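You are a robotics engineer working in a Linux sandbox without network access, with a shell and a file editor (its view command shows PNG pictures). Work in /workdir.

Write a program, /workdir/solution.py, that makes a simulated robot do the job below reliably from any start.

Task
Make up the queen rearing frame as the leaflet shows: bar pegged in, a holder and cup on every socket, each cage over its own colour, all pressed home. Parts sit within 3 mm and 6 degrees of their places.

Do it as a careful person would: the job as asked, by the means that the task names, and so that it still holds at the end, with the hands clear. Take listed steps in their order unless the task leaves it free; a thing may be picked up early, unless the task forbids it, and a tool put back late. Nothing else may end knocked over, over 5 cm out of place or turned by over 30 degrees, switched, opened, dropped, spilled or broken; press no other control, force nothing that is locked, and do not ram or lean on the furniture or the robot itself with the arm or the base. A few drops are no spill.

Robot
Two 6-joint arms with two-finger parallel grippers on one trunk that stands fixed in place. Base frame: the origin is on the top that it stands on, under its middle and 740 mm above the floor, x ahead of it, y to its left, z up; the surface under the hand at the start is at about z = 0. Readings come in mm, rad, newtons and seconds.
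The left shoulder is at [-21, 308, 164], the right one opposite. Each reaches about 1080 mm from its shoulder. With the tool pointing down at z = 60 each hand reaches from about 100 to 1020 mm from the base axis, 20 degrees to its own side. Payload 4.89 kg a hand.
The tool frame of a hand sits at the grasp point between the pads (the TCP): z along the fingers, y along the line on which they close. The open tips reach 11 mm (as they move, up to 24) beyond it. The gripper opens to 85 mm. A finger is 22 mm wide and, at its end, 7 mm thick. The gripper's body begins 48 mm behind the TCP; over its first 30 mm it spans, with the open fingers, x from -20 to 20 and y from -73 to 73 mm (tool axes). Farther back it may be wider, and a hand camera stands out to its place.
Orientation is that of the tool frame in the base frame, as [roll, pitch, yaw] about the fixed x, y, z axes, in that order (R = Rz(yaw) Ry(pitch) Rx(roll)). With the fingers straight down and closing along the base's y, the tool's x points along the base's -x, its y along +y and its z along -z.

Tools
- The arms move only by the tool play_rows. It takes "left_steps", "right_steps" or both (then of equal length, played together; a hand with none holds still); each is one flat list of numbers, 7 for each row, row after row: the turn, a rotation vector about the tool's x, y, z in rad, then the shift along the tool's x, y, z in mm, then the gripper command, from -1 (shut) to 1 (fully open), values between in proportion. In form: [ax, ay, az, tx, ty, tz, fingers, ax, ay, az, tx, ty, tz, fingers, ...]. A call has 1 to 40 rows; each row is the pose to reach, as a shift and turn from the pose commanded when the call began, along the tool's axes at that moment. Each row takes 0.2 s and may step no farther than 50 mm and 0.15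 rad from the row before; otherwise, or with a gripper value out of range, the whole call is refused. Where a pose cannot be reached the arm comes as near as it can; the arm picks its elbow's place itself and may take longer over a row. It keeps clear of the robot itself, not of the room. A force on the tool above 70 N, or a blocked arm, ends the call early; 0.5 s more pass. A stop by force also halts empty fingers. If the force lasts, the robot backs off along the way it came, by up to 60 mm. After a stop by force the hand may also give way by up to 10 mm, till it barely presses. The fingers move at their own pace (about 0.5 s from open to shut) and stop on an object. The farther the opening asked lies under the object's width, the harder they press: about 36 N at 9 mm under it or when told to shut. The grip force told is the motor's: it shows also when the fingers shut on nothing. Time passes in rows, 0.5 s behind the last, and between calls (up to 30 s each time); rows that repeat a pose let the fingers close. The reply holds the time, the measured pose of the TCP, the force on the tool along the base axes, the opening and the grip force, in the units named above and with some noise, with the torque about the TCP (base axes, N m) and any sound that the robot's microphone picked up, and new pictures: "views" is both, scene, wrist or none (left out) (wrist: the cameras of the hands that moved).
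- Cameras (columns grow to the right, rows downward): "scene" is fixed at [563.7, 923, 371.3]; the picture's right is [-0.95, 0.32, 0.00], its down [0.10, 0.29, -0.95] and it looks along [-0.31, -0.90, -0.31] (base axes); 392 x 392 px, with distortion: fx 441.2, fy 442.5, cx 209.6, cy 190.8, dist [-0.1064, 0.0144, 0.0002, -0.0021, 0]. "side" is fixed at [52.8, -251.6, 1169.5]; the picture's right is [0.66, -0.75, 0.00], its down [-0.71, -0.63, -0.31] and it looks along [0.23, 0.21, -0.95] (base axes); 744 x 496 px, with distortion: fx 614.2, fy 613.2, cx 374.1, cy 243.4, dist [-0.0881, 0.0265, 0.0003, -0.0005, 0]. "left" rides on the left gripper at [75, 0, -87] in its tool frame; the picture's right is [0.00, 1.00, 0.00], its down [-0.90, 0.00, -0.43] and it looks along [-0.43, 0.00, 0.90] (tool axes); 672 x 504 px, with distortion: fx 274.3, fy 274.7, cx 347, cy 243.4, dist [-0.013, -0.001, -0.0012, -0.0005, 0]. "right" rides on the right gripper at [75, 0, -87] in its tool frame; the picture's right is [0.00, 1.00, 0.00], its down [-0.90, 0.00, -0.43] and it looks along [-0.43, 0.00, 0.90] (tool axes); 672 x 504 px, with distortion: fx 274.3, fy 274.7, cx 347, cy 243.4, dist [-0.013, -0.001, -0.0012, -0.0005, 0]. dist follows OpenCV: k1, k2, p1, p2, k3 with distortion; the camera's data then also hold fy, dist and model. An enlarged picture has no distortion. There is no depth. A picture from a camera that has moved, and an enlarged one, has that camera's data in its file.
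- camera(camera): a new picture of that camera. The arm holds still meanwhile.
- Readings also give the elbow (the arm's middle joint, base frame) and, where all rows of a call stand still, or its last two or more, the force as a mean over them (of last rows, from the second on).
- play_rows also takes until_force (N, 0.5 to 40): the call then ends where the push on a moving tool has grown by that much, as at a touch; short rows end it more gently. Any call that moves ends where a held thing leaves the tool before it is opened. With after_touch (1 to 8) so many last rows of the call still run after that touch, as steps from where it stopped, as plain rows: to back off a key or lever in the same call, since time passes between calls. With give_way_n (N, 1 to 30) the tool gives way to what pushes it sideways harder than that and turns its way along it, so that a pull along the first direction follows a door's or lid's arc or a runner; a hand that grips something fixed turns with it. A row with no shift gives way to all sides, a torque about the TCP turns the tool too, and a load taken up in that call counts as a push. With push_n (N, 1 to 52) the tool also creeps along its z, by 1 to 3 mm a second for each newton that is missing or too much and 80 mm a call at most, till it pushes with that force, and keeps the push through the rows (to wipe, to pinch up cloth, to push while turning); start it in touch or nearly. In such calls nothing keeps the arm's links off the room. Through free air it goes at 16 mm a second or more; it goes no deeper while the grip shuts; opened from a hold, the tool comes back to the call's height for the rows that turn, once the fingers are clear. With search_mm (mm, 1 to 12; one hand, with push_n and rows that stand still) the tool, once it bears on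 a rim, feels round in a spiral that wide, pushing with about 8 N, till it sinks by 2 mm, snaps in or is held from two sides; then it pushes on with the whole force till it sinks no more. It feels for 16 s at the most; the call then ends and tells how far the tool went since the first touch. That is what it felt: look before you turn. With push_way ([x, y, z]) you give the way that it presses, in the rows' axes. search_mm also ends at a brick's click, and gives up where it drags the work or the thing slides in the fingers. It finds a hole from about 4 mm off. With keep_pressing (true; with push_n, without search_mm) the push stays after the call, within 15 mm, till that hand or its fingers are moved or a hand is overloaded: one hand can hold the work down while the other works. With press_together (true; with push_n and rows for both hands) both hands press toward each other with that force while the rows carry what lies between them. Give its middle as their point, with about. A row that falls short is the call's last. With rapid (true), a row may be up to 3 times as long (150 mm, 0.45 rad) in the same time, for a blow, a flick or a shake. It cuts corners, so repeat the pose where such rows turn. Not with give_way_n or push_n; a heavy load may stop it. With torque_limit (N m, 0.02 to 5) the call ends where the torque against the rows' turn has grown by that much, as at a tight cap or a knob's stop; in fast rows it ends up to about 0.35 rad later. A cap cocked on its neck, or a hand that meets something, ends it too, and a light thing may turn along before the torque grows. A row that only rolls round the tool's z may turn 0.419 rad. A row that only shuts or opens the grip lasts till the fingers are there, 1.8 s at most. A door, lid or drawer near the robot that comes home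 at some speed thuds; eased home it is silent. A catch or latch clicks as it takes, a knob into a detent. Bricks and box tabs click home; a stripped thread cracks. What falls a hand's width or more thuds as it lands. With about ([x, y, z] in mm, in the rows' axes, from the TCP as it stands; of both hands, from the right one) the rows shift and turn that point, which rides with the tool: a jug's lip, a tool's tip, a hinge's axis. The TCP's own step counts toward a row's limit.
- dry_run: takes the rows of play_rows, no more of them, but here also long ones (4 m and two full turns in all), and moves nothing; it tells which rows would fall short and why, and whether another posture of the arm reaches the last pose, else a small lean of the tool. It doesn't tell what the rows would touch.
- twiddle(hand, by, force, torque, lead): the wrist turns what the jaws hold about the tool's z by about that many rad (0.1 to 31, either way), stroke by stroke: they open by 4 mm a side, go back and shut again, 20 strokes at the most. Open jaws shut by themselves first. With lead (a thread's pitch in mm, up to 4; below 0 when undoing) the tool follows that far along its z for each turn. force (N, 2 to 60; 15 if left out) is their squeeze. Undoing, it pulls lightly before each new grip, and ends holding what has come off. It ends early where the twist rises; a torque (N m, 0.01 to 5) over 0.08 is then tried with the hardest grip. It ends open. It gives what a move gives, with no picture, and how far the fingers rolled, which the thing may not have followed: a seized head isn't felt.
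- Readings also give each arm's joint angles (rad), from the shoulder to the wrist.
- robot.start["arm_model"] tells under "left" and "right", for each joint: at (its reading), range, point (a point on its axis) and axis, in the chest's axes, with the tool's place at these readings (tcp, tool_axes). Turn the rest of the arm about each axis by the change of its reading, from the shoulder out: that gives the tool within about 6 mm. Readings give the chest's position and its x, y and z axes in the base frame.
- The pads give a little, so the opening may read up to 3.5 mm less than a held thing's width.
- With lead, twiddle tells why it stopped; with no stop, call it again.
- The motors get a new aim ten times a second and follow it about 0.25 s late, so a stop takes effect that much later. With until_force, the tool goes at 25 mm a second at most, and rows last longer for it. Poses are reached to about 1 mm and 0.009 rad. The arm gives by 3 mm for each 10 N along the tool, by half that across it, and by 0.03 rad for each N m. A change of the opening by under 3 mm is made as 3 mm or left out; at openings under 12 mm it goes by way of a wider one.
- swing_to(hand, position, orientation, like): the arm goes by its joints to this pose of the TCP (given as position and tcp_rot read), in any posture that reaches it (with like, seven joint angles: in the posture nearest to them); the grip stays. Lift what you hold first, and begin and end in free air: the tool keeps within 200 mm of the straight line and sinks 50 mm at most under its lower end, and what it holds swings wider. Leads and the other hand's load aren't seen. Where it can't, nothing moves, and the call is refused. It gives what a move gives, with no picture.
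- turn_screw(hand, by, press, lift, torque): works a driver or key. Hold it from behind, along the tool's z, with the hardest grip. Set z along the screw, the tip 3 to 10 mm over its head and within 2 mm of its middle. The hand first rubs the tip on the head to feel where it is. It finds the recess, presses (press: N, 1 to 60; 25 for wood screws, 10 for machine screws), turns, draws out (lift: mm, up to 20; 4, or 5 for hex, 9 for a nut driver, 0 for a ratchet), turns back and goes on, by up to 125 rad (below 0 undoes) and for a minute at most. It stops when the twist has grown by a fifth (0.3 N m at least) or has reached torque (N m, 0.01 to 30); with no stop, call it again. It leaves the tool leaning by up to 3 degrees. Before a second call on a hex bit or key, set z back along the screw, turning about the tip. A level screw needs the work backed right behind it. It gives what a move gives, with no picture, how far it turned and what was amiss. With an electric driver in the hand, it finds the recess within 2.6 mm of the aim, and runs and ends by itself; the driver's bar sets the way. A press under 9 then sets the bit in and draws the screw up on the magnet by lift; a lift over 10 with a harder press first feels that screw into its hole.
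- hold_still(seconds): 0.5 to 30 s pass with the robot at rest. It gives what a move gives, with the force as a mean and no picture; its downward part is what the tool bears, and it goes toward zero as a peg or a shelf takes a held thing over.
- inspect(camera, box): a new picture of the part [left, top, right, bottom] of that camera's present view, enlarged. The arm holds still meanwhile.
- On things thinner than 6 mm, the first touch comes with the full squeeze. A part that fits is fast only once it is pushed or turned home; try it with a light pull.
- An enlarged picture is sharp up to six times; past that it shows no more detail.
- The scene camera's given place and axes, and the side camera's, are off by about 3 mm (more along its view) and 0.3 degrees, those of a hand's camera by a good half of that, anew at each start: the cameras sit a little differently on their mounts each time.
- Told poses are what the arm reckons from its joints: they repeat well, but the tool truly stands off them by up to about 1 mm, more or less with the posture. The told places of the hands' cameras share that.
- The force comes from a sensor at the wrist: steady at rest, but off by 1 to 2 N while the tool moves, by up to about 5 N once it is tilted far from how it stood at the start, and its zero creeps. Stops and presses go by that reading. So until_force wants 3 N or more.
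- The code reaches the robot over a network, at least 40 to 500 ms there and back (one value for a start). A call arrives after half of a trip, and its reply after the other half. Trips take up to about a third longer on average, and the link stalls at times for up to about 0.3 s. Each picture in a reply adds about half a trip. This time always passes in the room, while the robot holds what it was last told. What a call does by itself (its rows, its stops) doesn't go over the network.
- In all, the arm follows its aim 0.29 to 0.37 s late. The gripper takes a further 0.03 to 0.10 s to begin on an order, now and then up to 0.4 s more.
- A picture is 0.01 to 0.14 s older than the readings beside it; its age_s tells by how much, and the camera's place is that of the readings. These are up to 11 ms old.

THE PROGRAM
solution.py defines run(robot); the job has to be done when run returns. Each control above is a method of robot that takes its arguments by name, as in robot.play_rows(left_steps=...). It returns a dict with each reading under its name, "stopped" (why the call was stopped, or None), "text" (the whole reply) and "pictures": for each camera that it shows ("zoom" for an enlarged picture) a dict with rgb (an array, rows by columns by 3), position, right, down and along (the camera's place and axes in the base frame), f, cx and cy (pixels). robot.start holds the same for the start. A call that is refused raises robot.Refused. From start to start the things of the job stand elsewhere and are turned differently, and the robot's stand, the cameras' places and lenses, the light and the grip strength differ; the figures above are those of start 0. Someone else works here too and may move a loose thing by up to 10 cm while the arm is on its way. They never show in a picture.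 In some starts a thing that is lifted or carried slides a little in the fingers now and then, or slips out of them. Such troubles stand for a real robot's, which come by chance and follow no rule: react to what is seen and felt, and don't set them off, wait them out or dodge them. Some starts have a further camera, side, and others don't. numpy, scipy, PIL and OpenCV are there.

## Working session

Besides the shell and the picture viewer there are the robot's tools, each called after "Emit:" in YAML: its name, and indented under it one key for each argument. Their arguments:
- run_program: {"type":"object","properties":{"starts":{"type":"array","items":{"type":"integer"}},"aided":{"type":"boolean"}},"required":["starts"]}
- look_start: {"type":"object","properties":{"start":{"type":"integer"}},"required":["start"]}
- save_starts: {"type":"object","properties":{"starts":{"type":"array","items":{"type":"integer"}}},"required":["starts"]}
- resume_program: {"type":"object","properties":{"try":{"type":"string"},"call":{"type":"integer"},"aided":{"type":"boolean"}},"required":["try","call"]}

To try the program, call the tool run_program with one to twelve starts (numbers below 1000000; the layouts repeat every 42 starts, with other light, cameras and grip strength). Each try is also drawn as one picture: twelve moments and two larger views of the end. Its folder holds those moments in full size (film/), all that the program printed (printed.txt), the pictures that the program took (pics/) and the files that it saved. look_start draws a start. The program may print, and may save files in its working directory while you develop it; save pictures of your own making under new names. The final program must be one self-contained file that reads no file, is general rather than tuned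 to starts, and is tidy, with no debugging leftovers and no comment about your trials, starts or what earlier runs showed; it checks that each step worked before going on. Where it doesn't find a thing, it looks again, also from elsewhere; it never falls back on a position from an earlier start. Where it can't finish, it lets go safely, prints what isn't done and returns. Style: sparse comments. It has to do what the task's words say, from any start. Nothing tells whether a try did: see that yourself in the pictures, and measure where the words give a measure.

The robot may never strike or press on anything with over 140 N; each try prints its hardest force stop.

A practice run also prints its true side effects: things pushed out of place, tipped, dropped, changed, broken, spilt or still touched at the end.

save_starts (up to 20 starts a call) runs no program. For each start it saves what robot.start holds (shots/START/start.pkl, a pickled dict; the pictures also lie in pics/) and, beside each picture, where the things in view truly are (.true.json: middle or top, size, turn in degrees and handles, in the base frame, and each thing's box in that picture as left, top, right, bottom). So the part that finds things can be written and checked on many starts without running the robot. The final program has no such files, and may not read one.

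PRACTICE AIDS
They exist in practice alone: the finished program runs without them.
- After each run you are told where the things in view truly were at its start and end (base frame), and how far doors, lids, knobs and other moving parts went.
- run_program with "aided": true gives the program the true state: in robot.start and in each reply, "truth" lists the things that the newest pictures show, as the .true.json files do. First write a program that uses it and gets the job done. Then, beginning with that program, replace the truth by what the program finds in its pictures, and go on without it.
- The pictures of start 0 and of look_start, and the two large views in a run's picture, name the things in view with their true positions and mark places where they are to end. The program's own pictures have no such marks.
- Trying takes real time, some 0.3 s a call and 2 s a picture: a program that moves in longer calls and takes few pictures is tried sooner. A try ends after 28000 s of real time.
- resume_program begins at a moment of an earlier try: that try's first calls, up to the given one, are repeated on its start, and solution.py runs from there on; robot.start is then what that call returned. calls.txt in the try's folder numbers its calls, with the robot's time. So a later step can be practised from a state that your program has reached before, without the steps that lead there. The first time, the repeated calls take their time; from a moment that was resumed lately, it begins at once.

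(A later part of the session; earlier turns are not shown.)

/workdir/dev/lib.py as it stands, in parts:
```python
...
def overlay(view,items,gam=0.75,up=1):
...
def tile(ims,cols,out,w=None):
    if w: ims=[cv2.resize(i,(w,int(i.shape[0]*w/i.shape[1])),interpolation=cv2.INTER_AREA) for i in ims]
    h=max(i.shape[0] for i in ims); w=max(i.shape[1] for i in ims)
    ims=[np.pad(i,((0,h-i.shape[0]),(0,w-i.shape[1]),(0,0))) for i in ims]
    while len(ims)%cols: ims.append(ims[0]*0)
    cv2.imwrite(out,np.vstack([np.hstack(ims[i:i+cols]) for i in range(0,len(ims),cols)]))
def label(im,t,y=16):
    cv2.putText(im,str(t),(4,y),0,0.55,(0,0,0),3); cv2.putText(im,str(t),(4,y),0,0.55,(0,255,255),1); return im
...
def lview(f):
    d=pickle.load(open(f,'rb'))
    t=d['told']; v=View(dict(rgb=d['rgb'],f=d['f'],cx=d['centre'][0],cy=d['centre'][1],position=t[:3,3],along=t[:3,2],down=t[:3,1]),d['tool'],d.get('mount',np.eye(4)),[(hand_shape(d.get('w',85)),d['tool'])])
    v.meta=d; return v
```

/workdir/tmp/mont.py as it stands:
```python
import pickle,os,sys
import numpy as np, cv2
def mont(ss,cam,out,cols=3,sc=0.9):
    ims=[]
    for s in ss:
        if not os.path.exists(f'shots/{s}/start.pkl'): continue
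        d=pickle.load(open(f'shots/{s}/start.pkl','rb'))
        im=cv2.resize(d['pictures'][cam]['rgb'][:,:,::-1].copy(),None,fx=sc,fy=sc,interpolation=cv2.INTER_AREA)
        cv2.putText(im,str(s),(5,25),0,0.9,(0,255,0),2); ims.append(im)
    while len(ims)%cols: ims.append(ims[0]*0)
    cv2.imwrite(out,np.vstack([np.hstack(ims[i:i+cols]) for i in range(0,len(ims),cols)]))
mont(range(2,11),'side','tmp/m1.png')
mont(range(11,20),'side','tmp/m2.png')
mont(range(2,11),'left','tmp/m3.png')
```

```bash
cd /workdir && cat src/10_geometry.py src/20_shapes.py src/30_vision.py
```

```text
"""Makes up the queen rearing frame: bar, pegs, holders, cups and cages, in the leaflet's order.

Lengths are in mm and angles in rad. A pose is a 4 x 4 matrix in the base frame.
"""
import itertools

import cv2
import numpy as np
from scipy import ndimage, optimize
from scipy.spatial.transform import Rotation

X, Y, Z = np.eye(3)
norm = np.linalg.norm


def vec(*values):
    return np.array(values, float)


def unit(v):
    return v / max(norm(v), 1e-12)


def heading(angle):
    return vec(np.cos(angle), np.sin(angle), 0)


def bearing(v):
    return np.arctan2(v[1], v[0])


def wrap(angle):
    return (angle + np.pi) % (2 * np.pi) - np.pi


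def between(a, b):
    return np.arccos(np.clip(unit(a) @ unit(b), -1, 1))


def turn(rotvec):
    return cv2.Rodrigues(np.asarray(rotvec, float))[0]


def rotvec(matrix):
    return Rotation.from_matrix(matrix[:3, :3]).as_rotvec()


def pose(place=(0, 0, 0), axes=np.eye(3)):
    T = np.eye(4)
    T[:3, :3], T[:3, 3] = axes, place
    return T


def inverse(T):
    return pose(-T[:3, :3].T @ T[:3, 3], T[:3, :3].T)


def carry(T, points):
    return np.asarray(points, float) @ T[:3, :3].T + T[:3, 3]


def shifted(T, by):
    return pose(T[:3, 3] + by, T[:3, :3])


def turned(T, by, about):
    R = turn(by)
    return pose(about + R @ (T[:3, 3] - about), R @ T[:3, :3])


def axes_along(z, y_hint):
    z = unit(z)
    x = np.cross(y_hint, z)
    x = unit(x if norm(x) > 1e-6 else np.cross(np.roll(z, 1) * (1, -1, 2), z))
    return np.column_stack([x, np.cross(z, x), z])


def swing(a, b):
    """The least turn that takes direction a to direction b."""
    return unit(np.cross(a, b)) * between(a, b)


def blend(A, B, share):
    step = rotvec(B[:3, :3] @ A[:3, :3].T)
    return pose(A[:3, 3] + share * (B[:3, 3] - A[:3, 3]), turn(step * share) @ A[:3, :3])


def apart(A, B):
    return norm(A[:3, 3] - B[:3, 3]), norm(rotvec(A[:3, :3].T @ B[:3, :3]))


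class Shape:
    """A rigid thing in its own frame: the edges that a camera sees, and the convex pieces that hide them."""

    def __init__(self, pitch):
        self.pitch = pitch
        self.points, self.tangents = np.zeros((0, 3)), np.zeros((0, 3))
        self.cones, self.pieces, self.hulls, self.boxes = [], [], [], []

    def _add(self, points, tangents):
        self.points = np.vstack([self.points, points])
        self.tangents = np.vstack([self.tangents, np.broadcast_to(tangents, points.shape)])

    def line(self, a, b):
        a, b = vec(*a), vec(*b)
        n = max(2, int(norm(b - a) / self.pitch))
        self._add(a + np.outer((np.arange(n) + 0.7) / (n + 0.4), b - a), unit(b - a))

    def circle(self, centre, radius, u=X, v=Y):
        t = np.linspace(0, 2 * np.pi, max(16, int(7 * radius / self.pitch)), endpoint=False)[:, None]
        self._add(vec(*centre) + radius * (np.cos(t) * u + np.sin(t) * v), np.cos(t) * v - np.sin(t) * u)

    def box(self, a, b, edges=False):
        low, high = np.minimum(a, b).astype(float), np.maximum(a, b).astype(float)
        corners = np.array(list(itertools.product(*zip(low, high))))
        self.boxes.append((low, high))
        self.hulls.append(corners)
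        self.pieces.append(np.column_stack([np.vstack([np.eye(3), -np.eye(3)]), np.r_[high, -low] - 0.1]))
        if edges:
            for p, q in itertools.combinations(corners, 2):
                if np.count_nonzero(p - q) == 1:
                    self.line(p, q)

    def lathe(self, profile, at=(0, 0), outlined=True):
        """A convex solid round z, from (z, radius) pairs."""
        t = np.linspace(0, 2 * np.pi, 16, endpoint=False)
        ring, at = np.column_stack([np.cos(t), np.sin(t), 0 * t]), vec(*at, 0)
        planes = [[0, 0, -1, -profile[0][0] - 0.05], [0, 0, 1, profile[-1][0] - 0.05]]
        for (z0, r0), (z1, r1) in zip(profile, profile[1:]):
            slope = (r1 - r0) / (z1 - z0)
            planes += list(np.column_stack([ring - slope * Z, ring @ at + 0.975 * r0 - 0.05 - slope * z0]))
            if outlined and z1 - z0 > 2.5:
                self.cones.append((at, z0, r0, z1, r1))
        self.pieces.append(np.array(planes))
        self.hulls.append(np.vstack([at + r * ring + z * Z for z, r in profile]))

    def hides(self, points, eye):
        hidden = np.zeros(len(points), bool)
        for planes in self.pieces:
            room = planes[:, 3] - points @ planes[:, :3].T
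            rate = (eye - points) @ planes[:, :3].T
            t = room / np.where(np.abs(rate) < 1e-9, 1e-9, rate)
            enter = np.where(rate <= -1e-9, t, 0).max(1).clip(0)
            hidden |= enter < np.where(rate > -1e-9, t, 1).min(1).clip(None, 1)
        return hidden

    def edges(self, eye):
        """The points of the creases and outlines that show from eye, and their tangents."""
        points, tangents = [self.points], [self.tangents]
        for at, z0, r0, z1, r1 in self.cones:
            d = eye - at
            reach = (r0 + (r1 - r0) * (d[2] - z0) / (z1 - z0)) / max(np.hypot(d[0], d[1]), 1e-6)
            if abs(reach) < 0.9:
                n = max(2, int((z1 - z0) / self.pitch))
                share = ((np.arange(n) + 0.5) / n)[:, None]
                for side in (-1, 1):
                    out = heading(bearing(d) + side * np.arccos(reach))
                    a, b = at + r0 * out + z0 * Z, at + r1 * out + z1 * Z
                    points.append(a + share * (b - a))
                    tangents.append(np.tile(unit(b - a), (n, 1)))
        points, tangents = np.vstack(points), np.vstack(tangents)
        seen = ~self.hides(points, eye)
        return points[seen], tangents[seen]


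# The frame's x runs to its narrow slot and the pegs enter from -y. The bar's x runs to its tongue.
# A small part's origin is the end that goes in first, and its z points back from there.
COLOURS = ("blue", "green", "red", "yellow", "white")
SOCKETS = (88.0, 44.0, 0.0, -44.0, -88.0)
POST_IN, POST_OUT, FRAME_END, FRAME_HALF, POST_TOP = 112.3, 132.4, 136.5, 18.2, 82.0
SLOT_FLOOR, RAIL_TOP, HOLE_X, HOLE_Z = 51.0, 28.0, 122.3, 66.6
SOCKET_TOP = 22.0
MAT_TOP = 8.0


def make_frame():
    s = Shape(2.0)
    s.box((-FRAME_END, -FRAME_HALF, 8), (FRAME_END, FRAME_HALF, RAIL_TOP))
    for end, slot in ((1, 6.4), (-1, 10.4)):
        inner, outer, wall = end * POST_IN, end * POST_OUT, end * FRAME_END
        s.box((end * 85, -60, 0), (end * 125, 60, 8))
        s.box((inner, -FRAME_HALF, RAIL_TOP), (outer, FRAME_HALF, SLOT_FLOOR))
        s.box((outer, -FRAME_HALF, RAIL_TOP), (wall, FRAME_HALF, 78))
        s.line((wall, -FRAME_HALF, 78), (wall, FRAME_HALF, 78))
        for side in (1, -1):
            y = side * FRAME_HALF
            s.box((inner, side * slot, SLOT_FLOOR), (outer, y, POST_TOP))
            s.line((inner, y, POST_TOP), (outer, y, POST_TOP))
            s.line((inner, y, RAIL_TOP), (inner, y, POST_TOP))
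            s.line((wall, y, 10), (wall, y, 78))
            s.line((outer, y, 78), (wall, y, 78))
            s.line((0, y, RAIL_TOP), (inner, y, RAIL_TOP))
            s.line((0, y, 8), (wall, y, 8))
            s.circle((end * HOLE_X, y, HOLE_Z), 3.6, X, Z)
            for x in (inner, outer):
                s.line((x, side * (slot + 3), POST_TOP), (x, y, POST_TOP))
    return s


def make_bar():
    s = Shape(1.6)
    s.box((-132, -10, 0), (109, 10, 12))
    s.box((109, -6, 0), (132, 6, 12))
    for z in (0, 12):
        s.line((-132, -10, z), (-132, 10, z))
        s.line((132, -6, z), (132, 6, z))
        for side in (1, -1):
            s.line((109, 6 * side, z), (132, 6 * side, z))
            s.line((109, 6 * side, z), (109, 10 * side, z))
            s.line((-132, 10 * side, z), (-106, 10 * side, z))
    for side in (1, -1):
        s.line((-105, 10 * side, 0), (109, 10 * side, 0))
    for x in SOCKETS:
        s.box((x - 12, -10, 12), (x + 12, 10, 15))
        s.lathe([(15, 8.1), (SOCKET_TOP, 8.1)], (x, 0), outlined=False)
        s.circle((x, 0, SOCKET_TOP), 8.1)
        s.circle((x, 0, SOCKET_TOP), 6.2)
        for side in (1, -1):
            s.line((x + 17 * side, -10, 12), (x + 17 * side, 10, 12))
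            s.line((x + 12 * side, -10, 15), (x + 12 * side, 10, 15))
            s.line((x - 12, 10 * side, 15), (x + 12, 10 * side, 15))
            s.line((x + 12 * side, 10, 12), (x + 22 * side, 10, 12))
            s.line((x + 12 * side, -10, 12), (x + 22 * side, -10, 12))
            for y in (-10, 10):
                s.line((x + 17 * side, y, 0), (x + 17 * side, y, 12))
    return s


def make_peg():
    s = Shape(1.0)
    s.box((-6.9, -6.9, 41.1), (6.9, 6.9, 58.9), edges=True)
    s.lathe([(0, 1.5), (5, 3), (41, 3)])
    s.circle((0, 0, 0), 1.5)
    return s


def make_holder():
    s = Shape(0.8)
    s.lathe([(0, 3.6), (2, 4.9), (6.5, 4.9)])
    s.lathe([(6.5, 7.9), (19, 7.9), (21, 6.9)])
    for z, r in ((0, 3.6), (6.5, 7.9), (21, 6.9), (21, 5.2)):
        s.circle((0, 0, z), r)
    return s


def make_cup():
    s = Shape(0.7)
    s.lathe([(0, 3.0), (1.5, 4.0), (6, 4.0)])
    s.lathe([(6, 6.0), (17, 6.0)])
    for z, r in ((0, 3.0), (6, 6.0), (17, 6.0), (17, 4.7)):
        s.circle((0, 0, z), r)
    return s


def make_cage():
    s = Shape(1.2)
    s.lathe([(0, 11.8), (11, 11.8)])
    s.lathe([(11, 11.5), (60, 11.5)])
    s.lathe([(60, 11.8), (66.5, 11.8), (68, 10.6)])
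    for z, r in ((0, 11.8), (0, 9.6), (68, 10.6)):
        s.circle((0, 0, z), r)
    return s


FRAME, BAR = make_frame(), make_bar()
SHAPES = {"frame": FRAME, "bar": BAR, "peg": make_peg(), "holder": make_holder(), "cup": make_cup(), "cage": make_cage()}


class View:
    """One picture with its camera. tool is the hand's pose then, and mount corrects the camera's place on it."""

    def __init__(self, picture, tool=np.eye(4), mount=np.eye(4), blinds=()):
        self.f, self.centre = picture["f"], vec(picture["cx"], picture["cy"])
        self.rgb, self.tool, self.blinds = picture["rgb"], tool, list(blinds)
        if "dist" in picture:
            ideal = np.array([[self.f, 0, self.centre[0]], [0, self.f, self.centre[1]], [0, 0, 1]])
            lens = ideal.copy()
            lens[1, 1] = picture.get("fy", self.f)
            self.rgb = cv2.undistort(self.rgb, lens, np.array(picture["dist"], float), None, ideal)
        self.told = pose(picture["position"], axes_along(picture["along"], picture["down"]))
        self.size = vec(self.rgb.shape[1], self.rgb.shape[0])
        self.tones = cv2.GaussianBlur((self.rgb.astype("f4") / 255) ** 0.6, (0, 0), 0.9)
        self.remount(mount)

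    def remount(self, mount):
        self.camera = self.tool @ mount @ inverse(self.tool) @ self.told
        self.eye, self.axes = self.camera[:3, 3], self.camera[:3, :3]

    def project(self, points):
        local = (points - self.eye) @ self.axes
        depth = np.maximum(local[..., 2], 1.0)
        return self.centre + self.f * local[..., :2] / depth[..., None], depth

    def on_level(self, pixel, z):
        ray = self.axes @ vec(*(np.asarray(pixel) - self.centre) / self.f, 1)
        return self.eye + ray * (z - self.eye[2]) / ray[2]

    def shows(self, points, margin=3):
        pixels, depth = self.project(points)
        seen = (depth > 20) & (pixels > margin).all(1) & (pixels < self.size - 1 - margin).all(1)
        for shape, T in self.blinds:
            back = inverse(T)
            seen[seen] = ~shape.hides(carry(back, points[seen]), carry(back, self.eye))
        return seen

    def edges(self, shape, T):
        points, tangents = shape.edges(carry(inverse(T), self.eye))
        points, tangents = carry(T, points), tangents @ T[:3, :3].T
        seen = self.shows(points)
        points, tangents = points[seen], tangents[seen]
        pixels, depth = self.project(points)
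        along = self.project(points + 0.1 * tangents)[0] - pixels
        length = norm(along, axis=1)
        keep = length * depth > 0.025 * self.f
        along = along[keep] / length[keep, None]
        return points[keep], pixels[keep], along[:, ::-1] * (1, -1), depth[keep]

    def nearest_edges(self, pixels, normals, reach):
        """For each pixel, the way along its normal to the likeliest edge, and that edge's strength (0 to 1)."""
        steps = np.arange(-np.ceil(2 * reach) - 2, np.ceil(2 * reach) + 3)
        grid = pixels[:, None] + steps[:, None] * normals[:, None]
        profile = 0
        for aside in (-2, 0, 2):
            at = (grid + aside * normals[:, None, ::-1] * (1, -1)).astype("f4")
            profile = profile + cv2.remap(self.tones, at, None, cv2.INTER_LINEAR, borderMode=cv2.BORDER_REPLICATE)
        slope = norm(profile[:, 2:] - profile[:, :-2], axis=2) / 3
        left, middle, right = slope[:, :-2], slope[:, 1:-1], slope[:, 2:]
        offsets = steps[2:-2] + 0.5 * (left - right) / np.minimum(left - 2 * middle + right, -1e-6)
        strength = np.where((middle >= left) & (middle > right), middle ** 2 / (middle ** 2 + 0.05 ** 2), 0)
        best = np.arange(len(pixels)), (strength * np.exp(-0.5 * (steps[2:-2] / reach) ** 2)).argmax(1)
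        return np.where(strength[best] > 0, offsets[best], 0), strength[best]


def edge_terms(shape, T, view, reach):
    """Edge points, how a shift of each moves it across its edge (px per mm), the offsets (px) and their weights."""
    points, pixels, normals, depth = view.edges(shape, T)
    if not len(points):
        return points, points, np.zeros(0), np.zeros(0)
    offsets, strength = view.nearest_edges(pixels, normals, reach)
    inward = -((pixels - view.centre) * normals).sum(1)
    gains = np.column_stack([view.f * normals, inward]) @ view.axes.T / depth[:, None]
    return points, gains, offsets, strength / (1 + (offsets / (0.6 * reach)) ** 2) ** 2


def fit_edges(shape, T, views, slack, start=2.0, prior=None, pivot=None):
    """Moves pose T until the shape's edges lie on those of the pictures.

    slack holds the moves to allow, one per row: a shift and a turn about pivot, each as large as is likely.
    start is how far off the edges may be at first (mm). Gives the pose and the share of edges that were found.
    """
    prior = T if prior is None else prior
    pivot = shape.points.mean(0) if pivot is None else pivot
    to_moves = np.linalg.pinv(slack.T)
    for reach in np.r_[np.geomspace(start, min(start, 0.2), 7), 0.15, 0.15]:
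        centre = carry(T, pivot)
        gone = to_moves @ np.r_[centre - carry(prior, pivot), rotvec(T[:3, :3] @ prior[:3, :3].T)]
        H, g = np.eye(len(slack)), -gone
        for view in views:
            scale = view.f / norm(centre - view.eye)
            points, gains, offsets, weights = edge_terms(shape, T, view, max(1.5, reach * scale))
            J = np.hstack([gains, np.cross(points - centre, gains)]) @ slack.T
            weights = weights / max(2.0, 0.7 * reach * scale) ** 2
            H, g = H + J.T @ (weights[:, None] * J), g + J.T @ (weights * offsets)
        move = np.linalg.solve(H, g) @ slack
        T = shifted(turned(T, move[3:], centre), move[:3])
    return T, edge_share(shape, T, views)


def edge_share(shape, T, views):
    found = []
    for view in views:
        _, pixels, normals, depth = view.edges(shape, T)
        if len(pixels):
            offsets, strength = view.nearest_edges(pixels, normals, 2.0)
            found.append(strength * np.exp(-0.5 * (offsets / np.maximum(1.2, 0.17 * view.f / depth)) ** 2))
    return np.concatenate(found).mean() if sum(map(len, found)) > 25 else 0.0


def slack_of(shifts, turns):
    return np.array([np.r_[v, 0, 0, 0] for v in shifts] + [np.r_[0, 0, 0, v] for v in turns])


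def calibrate(shape, T, views, mount):
    """Finds a hand camera's true place on its hand, from pictures of a thing that stands level on the table."""
    stiffness = 1 / np.r_[20, 20, 0.7, 0.002, 0.002, 0.1, [2.0] * 3, [0.004] * 3] ** 2
    for reach in (1.5, 1.2, 1.0, 0.8, 0.6, 0.5, 0.4, 0.3, 0.3):
        gone = np.r_[0, 0, T[2, 3], swing(Z, T[:3, 2]), mount[:3, 3], rotvec(mount)]
        H, g = np.diag(stiffness), -stiffness * gone
        for view in views:
            scale = view.f / norm(T[:3, 3] - view.eye)
            points, gains, offsets, weights = edge_terms(shape, T, view, max(1.5, reach * scale))
            R, hand = view.tool[:3, :3], view.tool[:3, 3]
            J = np.hstack([gains, np.cross(points - T[:3, 3], gains), -gains @ R, -np.cross(points - hand, gains) @ R])
            weights = weights * 30 / max(weights.sum(), 30) / max(1.0, 0.7 * reach * scale) ** 2
            H, g = H + J.T @ (weights[:, None] * J), g + J.T @ (weights * offsets)
        move = np.linalg.solve(H, g)
        T = shifted(turned(T, move[3:6], T[:3, 3]), move[:3])
        mount = pose(move[6:9], turn(move[9:])) @ mount
        for view in views:
            view.remount(mount)
    return T, mount
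```

```bash
cd /workdir && cat src/40_kinematics.py src/50_hand.py
```

```text
DOWN = np.diag([-1.0, 1.0, -1.0])
MIRROR = np.diag([1.0, -1.0, 1.0, 1.0])
UPPER_ARM, FOREARM, WRIST_ASIDE, WRIST_AHEAD, WRIST_TO_TCP = 425.0, 392.2, 134.0, 100.0, 242.0
JOINTS = [0, 1, 3, 4, 5, 6]


def tip_reach(width):
    return 24.0 - 57.15 + np.sqrt(57.15 ** 2 - (width / 2 - 5.3) ** 2)


def grid(xs, ys, zs, radius):
    return np.array([(*p, radius) for p in itertools.product(xs, ys, zs)], float)


def rod(a, b, radius, pitch=25.0):
    n = int(norm(np.subtract(b, a)) / pitch) + 2
    return np.column_stack([np.linspace(a, b, n), np.full(n, radius)])


def finger_balls(width):
    """Points on both fingers in the tool frame, each with the room that it needs."""
    y, tip = width / 2, tip_reach(width)
    across = np.linspace(-11, 11, 7)
    finger = np.vstack([
        grid(across, (y, y + 3.5, y + 7), (tip,), 0),
        grid(across[::2], (y, y + 7), tip - vec(3.5, 7, 11, 15, 20, 26, 32, 38), 0),
        grid((-7.5, 0, 7.5), (y + 13,), tip - vec(7, 13, 20, 28, 36), 0.5),
        grid((-9, 9), (y + 8, y + 17, y + 26), (tip - 48,), 9),
        *[rod((x, y + 26, tip - 50), (x, 57 + y / 7, -74 - y / 4), 10, 12) for x in (-8, 8)]])
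    return np.vstack([finger, finger * (1, -1, 1, 1)])


BODY_BALLS = np.vstack([
    grid((0,), (-24, 0, 24), (-66, -86), 25),
    grid((-24, 24), (-14, 14), (-108,), 18), grid((0,), (-24, 24), (-108,), 22),
    rod((0, 0, -130), (0, 0, -255), 46),
    grid((-47,), (-8, 8), (-91, -104, -118), 16),
    grid((80,), (-5, 5), (-103,), 26), rod((45, 0, -120), (65, 0, -110), 14, 10)])


def hand_shape(width):
    """What of a hand can hide things from its own camera."""
    s, y, tip = Shape(1.0), width / 2, tip_reach(width)
    s.box((-19, -44, -100), (19, 44, -45))
    for side in (1, -1):
        s.box((-11.5, side * (y - 0.2), tip - 39), (11.5, side * (y + 8), tip + 0.5))
        s.box((-9, side * y, tip - 39), (9, side * (y + 14), tip - 6))
        s.box((-17, side * (y + 1), tip - 56), (17, side * (y + 34), tip - 38))
        s.box((-20.5, side * min(y + 1, 4), -95), (20.5, side * 76, tip - 52))
    return s


class Limb:
    """An arm's geometry. The right arm is worked out as the left one's mirror image."""

    def __init__(self, model, chest):
        foot = vec(*model["point"][0]) + chest
        self.mirror = np.eye(4) if foot[1] > 0 else MIRROR
        self.shoulder = carry(self.mirror, foot)
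        self.low, self.high = np.array(model["range"])[JOINTS].T

    def within_limits(self, q, margin=0.06):
        return bool((q > self.low + margin).all() and (q < self.high - margin).all())

    def _chain(self, q):
        ahead = heading(-q[0])
        side, pitch = vec(-ahead[1], ahead[0], 0), q[1] + q[2] - q[3]
        elbow = self.shoulder + UPPER_ARM * (np.sin(q[1]) * ahead + np.cos(q[1]) * Z)
        wrist = elbow + FOREARM * (np.sin(q[1] + q[2]) * ahead + np.cos(q[1] + q[2]) * Z)
        return side, elbow, wrist, np.cos(pitch) * ahead - np.sin(pitch) * Z, pitch

    def tool(self, q):
        side, _, wrist, link, pitch = self._chain(q)
        R = turn(-q[0] * Z) @ turn(pitch * Y) @ turn((q[4] - np.pi / 2) * X) @ turn(q[5] * Z) @ DOWN
        return self.mirror @ pose(wrist - WRIST_ASIDE * side + WRIST_AHEAD * link + WRIST_TO_TCP * R[:, 2], R) @ self.mirror

    def joints(self, T):
        """The elbow-up posture for a tool pose, or None."""
        T = self.mirror @ T @ self.mirror
        d = T[:3, 3] - WRIST_TO_TCP * T[:3, 2] - self.shoulder
        out = np.hypot(d[0], d[1])
        if out < WRIST_ASIDE + 30:
            return None
        azimuth = bearing(d) + np.arcsin(WRIST_ASIDE / out)
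        M = turn(-azimuth * Z) @ T[:3, :3] @ DOWN
        lean, pitch = np.arcsin(np.clip(-M[1, 2], -1, 1)), np.arctan2(M[0, 2], M[2, 2])
        r, z = np.sqrt(out ** 2 - WRIST_ASIDE ** 2) - WRIST_AHEAD * np.cos(pitch), d[2] + WRIST_AHEAD * np.sin(pitch)
        bend = (r * r + z * z - UPPER_ARM ** 2 - FOREARM ** 2) / (2 * UPPER_ARM * FOREARM)
        if not -1 < bend < 0.96 or abs(lean) > 1.2 or r < 20:
            return None
        elbow = np.arccos(bend)
        lift = np.arctan2(r, z) - np.arctan2(FOREARM * np.sin(elbow), UPPER_ARM + FOREARM * np.cos(elbow))
        q = vec(-azimuth, lift, elbow, lift + elbow - pitch, lean + np.pi / 2, np.arctan2(M[1, 0], M[1, 1]))
        return q if self.within_limits(q) else None

    def balls(self, q):
        """Balls that cover the shoulder with the upper arm, the forearm, and the wrist."""
        side, elbow, wrist, link, _ = self._chain(q)
        hub, cross = self.shoulder, wrist - WRIST_ASIDE * side
        parts = ([rod(hub * (1, 1, 0), hub * (1, 1, 0.1), 77), rod(hub * (1, 1, 0.3), hub + 10 * Z, 63),
                  rod(hub, hub - 155 * side, 64), rod(hub - 138 * side, elbow - 138 * side, 52, 35),
                  rod(elbow - 155 * side, elbow, 64)],
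                 [rod(elbow - 7 * side, wrist - 7 * side, 44, 35)],
                 [rod(wrist + 12 * side, cross, 46), rod(cross - 20 * link, cross + WRIST_AHEAD * link, 46)])
        return [np.vstack(p) @ self.mirror for p in parts]


def placed(T, balls):
    return np.column_stack([carry(T, balls[:, :3]), balls[:, 3]])


def gap(a, b):
    return (norm(a[:, None, :3] - b[:, :3], axis=2) - a[:, 3:] - b[:, 3]).min()


class Obstacles:
    """Boxes and cylinders, each given as its pose, its half sizes and whether it is round about its z."""

    def __init__(self, solids):
        self.centres = np.array([T[:3, 3] for T, _, _ in solids])
        self.axes = np.array([T[:3, :3] for T, _, _ in solids])
        self.halves = np.array([half for _, half, _ in solids], float)
        self.round = np.array([is_round for _, _, is_round in solids])

    def distances(self, points, which):
        local = np.abs((points - self.centres[which, None]) @ self.axes[which])
        is_round, halves = self.round[which], self.halves[which, None]
        local[is_round, :, 0] = np.hypot(local[is_round, :, 0], local[is_round, :, 1])
        local -= halves
        local[is_round, :, 1] = -1e3
        return norm(local.clip(0), axis=2) + local.max(2).clip(None, 0)

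    def room(self, balls, enough=30.0):
        middle = balls[:, :3].mean(0)
        span = (norm(balls[:, :3] - middle, axis=1) + balls[:, 3]).max()
        near = np.flatnonzero(self.distances(middle[None], np.arange(len(self.round)))[:, 0] < span + enough)
        return min(enough, (self.distances(balls[:, :3], near) - balls[:, 3]).min()) if len(near) else enough


def block(T, low, high):
    return T @ pose(np.add(low, high) / 2), np.subtract(high, low) / 2, False


def drum(T, radius, z0, z1, at=(0, 0)):
    return T @ pose((*at, (z0 + z1) / 2)), vec(radius, radius, (z1 - z0) / 2), True


class Setback(Exception):
    """A step did not work; the job looks again and goes on from what it finds."""


class Hand:
    """One arm: its readings, its moves and its camera."""

    def __init__(self, robot, name, scene):
        self.robot, self.name, self.scene, self.other = robot, name, scene, None
        self.limb = Limb(robot.start["arm_model"][name], vec(*robot.start["chest position"]))
        self.side = self.limb.mirror[1, 1]
        self.read(robot.start)
        self.opening = 85.0
        self.lens = robot.start["pictures"][name]
        self.camera = inverse(self.T) @ View(self.lens).told
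        self.mount = np.eye(4)
        self.held, self.hold = None, None
        self.home = self.limb.joints(pose((340, 640 * self.side, 330), DOWN))

    def read(self, reply):
        get = lambda key: reply[f"{self.name}_{key}"]
        self.T = pose(get("position"), Rotation.from_euler("xyz", get("tcp_rot")).as_matrix())
        self.q = np.array(get("joint angles"))[JOINTS]
        self.width = get("width")
        self.force = vec(*reply.get(f"{self.name}_mean force", get("force")))
        return reply

    def rows(self, poses, opening):
        back = inverse(self.T)
        steps = [np.r_[rotvec(back @ T), (back @ T)[:3, 3], np.clip(opening / 42.5 - 1, -1, 1)] for T in poses]
        return {f"{self.name}_steps": [float(v) for v in np.concatenate(steps)]}

    def play(self, poses, opening=None, **options):
        """Goes through the poses. Tells why the robot stopped early, if it did."""
        self.opening = self.opening if opening is None else opening
        for i in range(0, len(poses), 40):
            reply = self.read(self.robot.play_rows(**self.rows(poses[i:i + 40], self.opening), **options))
            self.other.read(reply)
            if reply["stopped"]:
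                return reply["stopped"]
        return None

    def steps(self, goal, pace=40.0, start=None):
        start = self.T if start is None else start
        way, angle = apart(start, goal)
        n = int(max(way / pace, angle / 0.12)) + 1
        return [blend(start, goal, (i + 1) / n) for i in range(n)]

    def line(self, goal, pace=40.0, **options):
        return self.play(self.steps(goal, pace) + [goal], **options)

    def settle(self, goal):
        for _ in range(2):
            way, angle = apart(self.T, goal)
            if way > 0.35 or angle > 0.004:
                self.line(goal, 10)

    def rest(self, rows=3, opening=None):
        return self.play([self.T] * rows, opening)

    def balls(self, T, opening, load=None):
        balls = [finger_balls(opening), BODY_BALLS] + ([] if load is None else [load])
        return [placed(T, b) for b in balls]

    def load(self):
        return None if self.held is None else placed(self.hold, self.held.balls())

    def arm_room(self, q, T, obstacles, other=None):
        """The room left round the arm and the body of the hand."""
        upper, fore, wrist = self.limb.balls(q)
        hand = placed(T, BODY_BALLS)
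        outer = np.vstack([wrist, hand, placed(T, grid((0,), (-45, 0, 45), (-50, -5), 30))])
        theirs = self.other.bulk(self.other.home if other is None else other)
        return min(obstacles.room(hand), obstacles.room(np.vstack([fore, wrist])) - 15, gap(outer, upper) - 5,
                   gap(hand, fore), gap(np.vstack([upper, fore, outer]), theirs) - 15)

    def bulk(self, q):
        T = self.limb.tool(q)
        return np.vstack(self.limb.balls(q) + [placed(T, BODY_BALLS), placed(T, grid((0,), (-45, 45), (-40, 0), 35))])

    def travel_room(self, q, obstacles):
        T = self.limb.tool(q)
        tips = placed(T, finger_balls(self.opening)[::3])
        tips = tips if self.held is None else np.vstack([tips, placed(T, self.load())])
        return min(self.arm_room(q, T, obstacles, self.other.q) + 8, obstacles.room(tips), tips[:, 2].min() - 25)

    def postures(self, a, b):
        n = 1 + int(np.abs(b - a).max() / 0.03)
        return np.linspace(a, b, n + 1)

    def route(self, goal):
        """Postures that lead to the posture goal, clear of everything."""
        obstacles = self.scene.obstacles(without=[self.held])
        ends = [self.q, goal]
        tools = [self.limb.tool(q) for q in ends]
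        stops = [shifted(T, rise * Z) for T in tools for rise in (50, 120, 220)]
        stops += [pose((x, y * self.side, 330), turn(yaw * Z) @ DOWN)
                  for x, y in ((450, 0), (450, 300), (400, 550)) for yaw in (-2.2, 0, 2.2)]
        nodes = ends + [q for q in map(self.limb.joints, stops) if q is not None]
        spare = [self.travel_room(q, obstacles) for q in ends]

        def free(a, b):
            for q in self.postures(a, b)[2::3]:
                need = min([18] + [s - 2 + 25 * np.abs(q - e).max() for s, e in zip(spare, ends)])
                if self.travel_room(q, obstacles) < need:
                    return False
            return True

        queue, reached = [(0.0, [0])], set()
        while queue:
            queue.sort()
            cost, path = queue.pop(0)
            if path[-1] in reached or len(path) > 1 and not free(nodes[path[-2]], nodes[path[-1]]):
                continue
            if path[-1] == 1:
                return [nodes[i] for i in path]
            reached.add(path[-1])
            queue += [(cost + 0.1 + norm((q - nodes[path[-1]]) * (2, 2, 1.5, 1, 1, 0.7)), path + [i])
                      for i, q in enumerate(nodes) if i not in reached]
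        raise Setback(f"no free way for the {self.name} arm")

    def travel(self, goal, opening=None):
        """Takes the tool to a pose in free air, by a planned way."""
        q = self.limb.joints(goal)
        if q is None:
            raise Setback(f"out of the {self.name} arm's reach")
        route = self.route(q)
        fine = [self.limb.tool(p) for a, b in zip(route, route[1:]) for p in self.postures(a, b)]
        poses = [self.T]
        for T, after in zip(fine, fine[1:]):
            way, angle = apart(poses[-1], after)
            if way > 45 or angle > 0.135:
                poses.append(T)
        stopped = self.play(poses[1:] + self.steps(goal, start=poses[-1]) + [goal], opening)
        way, angle = apart(self.T, goal)
        if stopped or way > 5 or angle > 0.03:
            raise Setback(f"the {self.name} arm did not arrive: {stopped or 'it fell short'}")

    def park(self):
        if np.abs(self.q - self.home).max() > 0.05:
            self.travel(self.limb.tool(self.home))

    def view(self, point=None, span=0.0, box=None):
        """A picture that shows span mm round the point, or the given part of the camera's field, or all of it."""
        height, width = self.lens["rgb"].shape[:2]
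        if point is not None:
            local = carry(inverse(self.T @ self.camera), point)
            half = min(max(width / 12, span / 2 * self.lens["f"] / local[2]), width / 2) * vec(1, height / width)
            middle = vec(self.lens["cx"], self.lens["cy"]) + self.lens["f"] * local[:2] / local[2]
            middle = np.clip(middle, half, (width, height) - half)
            box = np.r_[middle - half, middle + half].clip(0, (width, height) * 2)
        if box is None:
            picture = self.robot.camera(camera=self.name)["pictures"][self.name]
        else:
            picture = self.robot.inspect(camera=self.name, box=[float(v) for v in box])["pictures"]["zoom"]
        return View(picture, self.T, self.mount, [(hand_shape(self.width), self.T)])

    def viewpoint(self, point, azimuth, slant, distance, lean):
        """The tool pose from which the camera sees the point slant off the vertical, with the tool leaning by lean."""
        R = turn(azimuth * Z) @ turn(-lean * Y) @ DOWN
        return pose(point - distance * (np.sin(slant) * heading(azimuth) - np.cos(slant) * Z) - R @ self.camera[:3, 3], R)
```

```bash
cd /workdir && cat dev/lib.py dev/ecommon.py dev/e3.py dev/mont.py
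```

```text
import glob,pickle,json,os,sys
for _f in sorted(glob.glob('/workdir/src/*.py')): exec(compile(open(_f).read(),_f,'exec'))
np.set_printoptions(precision=2,suppress=True,linewidth=180)
def overlay(view,items,gam=0.75,up=1):
    im=((view.rgb[:,:,::-1]/255.)**gam*255).astype('u1').copy()
    if up!=1: im=cv2.resize(im,None,fx=up,fy=up,interpolation=cv2.INTER_CUBIC)
    for sh,T in items:
        _,px,n,_=view.edges(sh,T)
        if not len(px): continue
        off,st=view.nearest_edges(px,n,2.0)
        for p,o,s in zip(px,off,st):
            p=(p+0.5)*up-0.5
            cv2.circle(im,(int(p[0]*8),int(p[1]*8)),8,(0,255,0) if s>0.3 and abs(o)<1.5 else (255,0,255),-1,cv2.LINE_AA,3)
    return im
def tile(ims,cols,out,w=None):
    if w: ims=[cv2.resize(i,(w,int(i.shape[0]*w/i.shape[1])),interpolation=cv2.INTER_AREA) for i in ims]
    h=max(i.shape[0] for i in ims); w=max(i.shape[1] for i in ims)
    ims=[np.pad(i,((0,h-i.shape[0]),(0,w-i.shape[1]),(0,0))) for i in ims]
    while len(ims)%cols: ims.append(ims[0]*0)
    cv2.imwrite(out,np.vstack([np.hstack(ims[i:i+cols]) for i in range(0,len(ims),cols)]))
def label(im,t,y=16):
    cv2.putText(im,str(t),(4,y),0,0.55,(0,0,0),3); cv2.putText(im,str(t),(4,y),0,0.55,(0,255,255),1); return im
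NOMINAL=pose((74.5,0,-88.5),axes_along(vec(-0.4305,0,0.9026),vec(-0.9,0,-0.43)))
def pview(f):
    p=pickle.load(open(f,'rb')); v=View(p); v.tool=v.told@inverse(NOMINAL); return v
def lview(f):
    d=pickle.load(open(f,'rb'))
    t=d['told']; v=View(dict(rgb=d['rgb'],f=d['f'],cx=d['centre'][0],cy=d['centre'][1],position=t[:3,3],along=t[:3,2],down=t[:3,1]),d['tool'],d.get('mount',np.eye(4)),[(hand_shape(d.get('w',85)),d['tool'])])
    v.meta=d; return v
import pickle,time
np.set_printoptions(precision=2,suppress=True,linewidth=180)
class Scene0:
    def obstacles(s,without=()):
        I=np.eye(4)
        return Obstacles([block(I,(-2000,-2000,-100),(2000,2000,0)),block(I,(-120,-45,0),(80,45,90)),block(I,(400,-115,0),(450,165,85)),block(I,(600,-160,0),(760,220,200))])
def dump(v,name,**k):
    pickle.dump(dict(rgb=v.rgb,f=v.f,centre=v.centre,told=v.told,tool=v.tool,**k),open(name+'.pkl','wb')); return v
def truth(robot,H,names):
    r=robot.camera(camera='side')
    t=r.get('truth',[])
    t=t['things'] if isinstance(t,dict) and 'things' in t else t
    print('  truth',[(x['name'],x['centre'],x['yaw'],x['tilt']) for x in t if x['name'] in names and abs(x['centre'][1]-26)<170])
def setup(robot):
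    sc=Scene0(); L,R=Hand(robot,'left',sc),Hand(robot,'right',sc); L.other,R.other=R,L
    return L,R
def say(H,*a): print(*a,'p',H.T[:3,3],'f',H.force,'w',H.width)
def play(H,poses,opening=None,**o):
    H.opening=H.opening if opening is None else opening
    r=H.read(H.robot.play_rows(**H.rows(poses,H.opening),**o))
    extra={k:v for k,v in r.items() if not k.startswith(('left_','right_','chest')) and k not in('text','pictures','truth','clock') and 'joints allow' not in k and v}
    if extra: print('   >>',extra)
    return r
def run(robot):
    L,R=setup(robot); R.park()
    L.mount=pose((-0.09,0.02,1.73),turn(np.radians([-0.16,0.02,-0.12])))
    F=pose((426.3,26.0,0),turn((0,0,np.radians(-92.6)))); B=pose((465,335,8),turn((0,0,-np.pi/2)))
    G=pose((0,0,2+tip_reach(20)),DOWN)
    L.travel(shifted(B@G,90*Z),opening=40)
    v=dump(L.view(B[:3,3],200),'bar0',w=L.width); B,q=fit_edges(BAR,B,[v],slack_of(np.eye(3)*3,[0.03*Z])); print('bar',B[:3,3],np.degrees(rotvec(B)),q)
    L.line(shifted(B@G,10*Z)); L.settle(shifted(B@G,10*Z)); play(L,L.steps(B@G,2),until_force=6); say(L,'down')
    play(L,[L.T]*2,0); say(L,'grip'); hold=inverse(L.T)@B
    L.line(shifted(L.T,120*Z)); say(L,'up')
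    v=dump(L.view(carry(L.T,(20,0,10)),200),'bar1',w=L.width); B2,q=fit_edges(BAR,L.T@hold,[v],slack_of(np.eye(3)*2,np.eye(3)*0.03)); h2=inverse(L.T)@B2; print('hold',hold[:3,3],h2[:3,3],np.degrees(rotvec(inverse(hold)@h2)),q)
    goal=F@pose((0,0,SLOT_FLOOR))@inverse(h2)
    L.travel(shifted(goal,70*Z)); L.line(shifted(goal,36*Z)); L.settle(shifted(goal,36*Z)); say(L,'hover'); print(goal[:3,3])
    dump(L.view(),'bar2',w=L.width)
    for k in range(10):
        r=play(L,[shifted(goal,(36-4*k-i-1)*Z) for i in range(4)]+[shifted(goal,(32-4*k)*Z)]*2); say(L,'in',32-4*k)
        if L.force[2]>20: break
    play(L,[L.T]*2,34); L.line(shifted(L.T,90*Z)); truth(robot,L,['cell bar','rearing frame'])
    dump(L.view(F[:3,3]+60*Z,200),'bar3',w=L.width)
    # peg
    a=heading(np.radians(-66-90)); P=pose(vec(359,218,15)-29.5*a,axes_along(a,Z))
    L.travel(L.viewpoint(vec(359,218,15),0,0,190,-0.2)); v=dump(L.view(vec(359,218,15),90),'peg0',w=L.width)
    P,q=fit_edges(SHAPES['peg'],P,[v],slack_of(np.eye(3)*(2,2,0.3),[0.05*Z])); print('peg',P[:3,3],P[:3,2],q)
    G=pose(carry(P,(0,0,52))+(tip_reach(14)-5.5)*Z,axes_along(-Z,np.cross(-Z,P[:3,2])))
    L.travel(shifted(G,60*Z),opening=26); L.line(shifted(G,10*Z)); L.settle(shifted(G,10*Z)); play(L,L.steps(G,2),until_force=6); say(L,'down')
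    play(L,[L.T]*2,0); say(L,'grip'); hold=inverse(L.T)@P
    L.line(shifted(L.T,100*Z))
    v=dump(L.view(carry(L.T@hold,(0,0,35)),60),'peg1',w=L.width); P2,q=fit_edges(SHAPES['peg'],L.T@hold,[v],slack_of([2*L.T[:3,0],0.5*L.T[:3,1],2*L.T[:3,2]],[0.05*L.T[:3,1],0.01*Z]),1.0); h2=inverse(L.T)@P2; print('hold',hold[:3,3],h2[:3,3],np.degrees(rotvec(inverse(hold)@h2)),q)
    seat=F@pose((-HOLE_X,41-FRAME_HALF,HOLE_Z),axes_along(-Y,Z)); goal=seat@inverse(h2); out=seat[:3,2]
    L.travel(shifted(goal,48*out+50*Z)); L.line(shifted(goal,46*out)); L.settle(shifted(goal,46*out)); say(L,'hover'); print(goal[:3,3])
    dump(L.view(carry(L.T@hold,(0,0,10)),60),'peg2',w=L.width)
    for k in range(12):
        r=play(L,[shifted(goal,(46-4*k-i-1)*out) for i in range(4)]+[shifted(goal,(42-4*k)*out)]*2); say(L,'in',42-4*k)
        if k%2: truth(robot,L,['rearing frame','locking peg'])
        if norm(L.force)>20: break
    dump(L.view(carry(L.T@hold,(0,0,30)),60),'peg3',w=L.width)
    play(L,[L.T]*2,26); L.line(shifted(L.T,60*Z)); dump(L.view(carry(seat,(0,0,30)),90),'peg4',w=L.width)
import sys,cv2,numpy as np,os
out=sys.argv[1]; cols=int(sys.argv[2]); w=int(sys.argv[3]); ims=[]
for f in sys.argv[4:]:
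    im=cv2.imread(f)
    if im is None: continue
    h=w*3//4
    s=min(w/im.shape[1],h/im.shape[0]); im=cv2.resize(im,None,fx=s,fy=s,interpolation=cv2.INTER_AREA)
    t=np.zeros((h,w,3),np.uint8); t[:min(h,im.shape[0]),:min(w,im.shape[1])]=im[:h,:w]
    cv2.putText(t,os.path.basename(f)[:-4],(4,16),0,0.55,(0,255,0),1); ims.append(t)
while len(ims)%cols: ims.append(ims[0]*0)
cv2.imwrite(out,np.vstack([np.hstack(ims[i:i+cols]) for i in range(0,len(ims),cols)]))
```

```bash
cd /workdir && ls runs/010_start0 runs/010_start0/* | head -80 && python -c "
import sys; sys.path.insert(0,'dev')
from lib import *
ims=[label(overlay(lview(f'runs/010_start0/{n}.pkl'),[]),n) for n in ['bar2','bar3','peg1','peg2','peg3','peg4']]
tile(ims,2,'tmp/a.png',672)
"
```

```text
runs/010_start0/bar0.pkl
runs/010_start0/bar1.pkl
runs/010_start0/bar2.pkl
runs/010_start0/bar3.pkl
runs/010_start0/calls.txt
runs/010_start0/film.png
runs/010_start0/peg0.pkl
runs/010_start0/peg1.pkl
runs/010_start0/peg2.pkl
runs/010_start0/peg3.pkl
runs/010_start0/peg4.pkl
runs/010_start0/printed.txt
runs/010_start0/solution.py

runs/010_start0:
bar0.pkl
bar1.pkl
bar2.pkl
bar3.pkl
calls.txt
film
film.png
peg0.pkl
peg1.pkl
peg2.pkl
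peg3.pkl
peg4.pkl
pics
printed.txt
solution.py

runs/010_start0/film:
00_0s.png
01_6s.png
02_20s.png
03_26s.png
04_38s.png
05_44s.png
06_55s.png
07_62s.png
08_75s.png
09_81s.png
10_95s.png
11_100s.png

runs/010_start0/pics:
000_left.json
000_left.png
000_right.json
000_right.png
000_scene.json
000_scene.png
000_side.json
000_side.png
004_zoom.json
004_zoom.png
012_zoom.json
012_zoom.png
016_left.json
016_left.png
033_side.json
033_side.png
034_zoom.json
034_zoom.png
037_zoom.json
037_zoom.png
047_zoom.json
047_zoom.png
053_zoom.json
053_zoom.png
056_side.json
056_side.png
060_side.json
060_side.png
064_side.json
064_side.png
067_side.json
067_side.png
071_side.json
071_side.png
```

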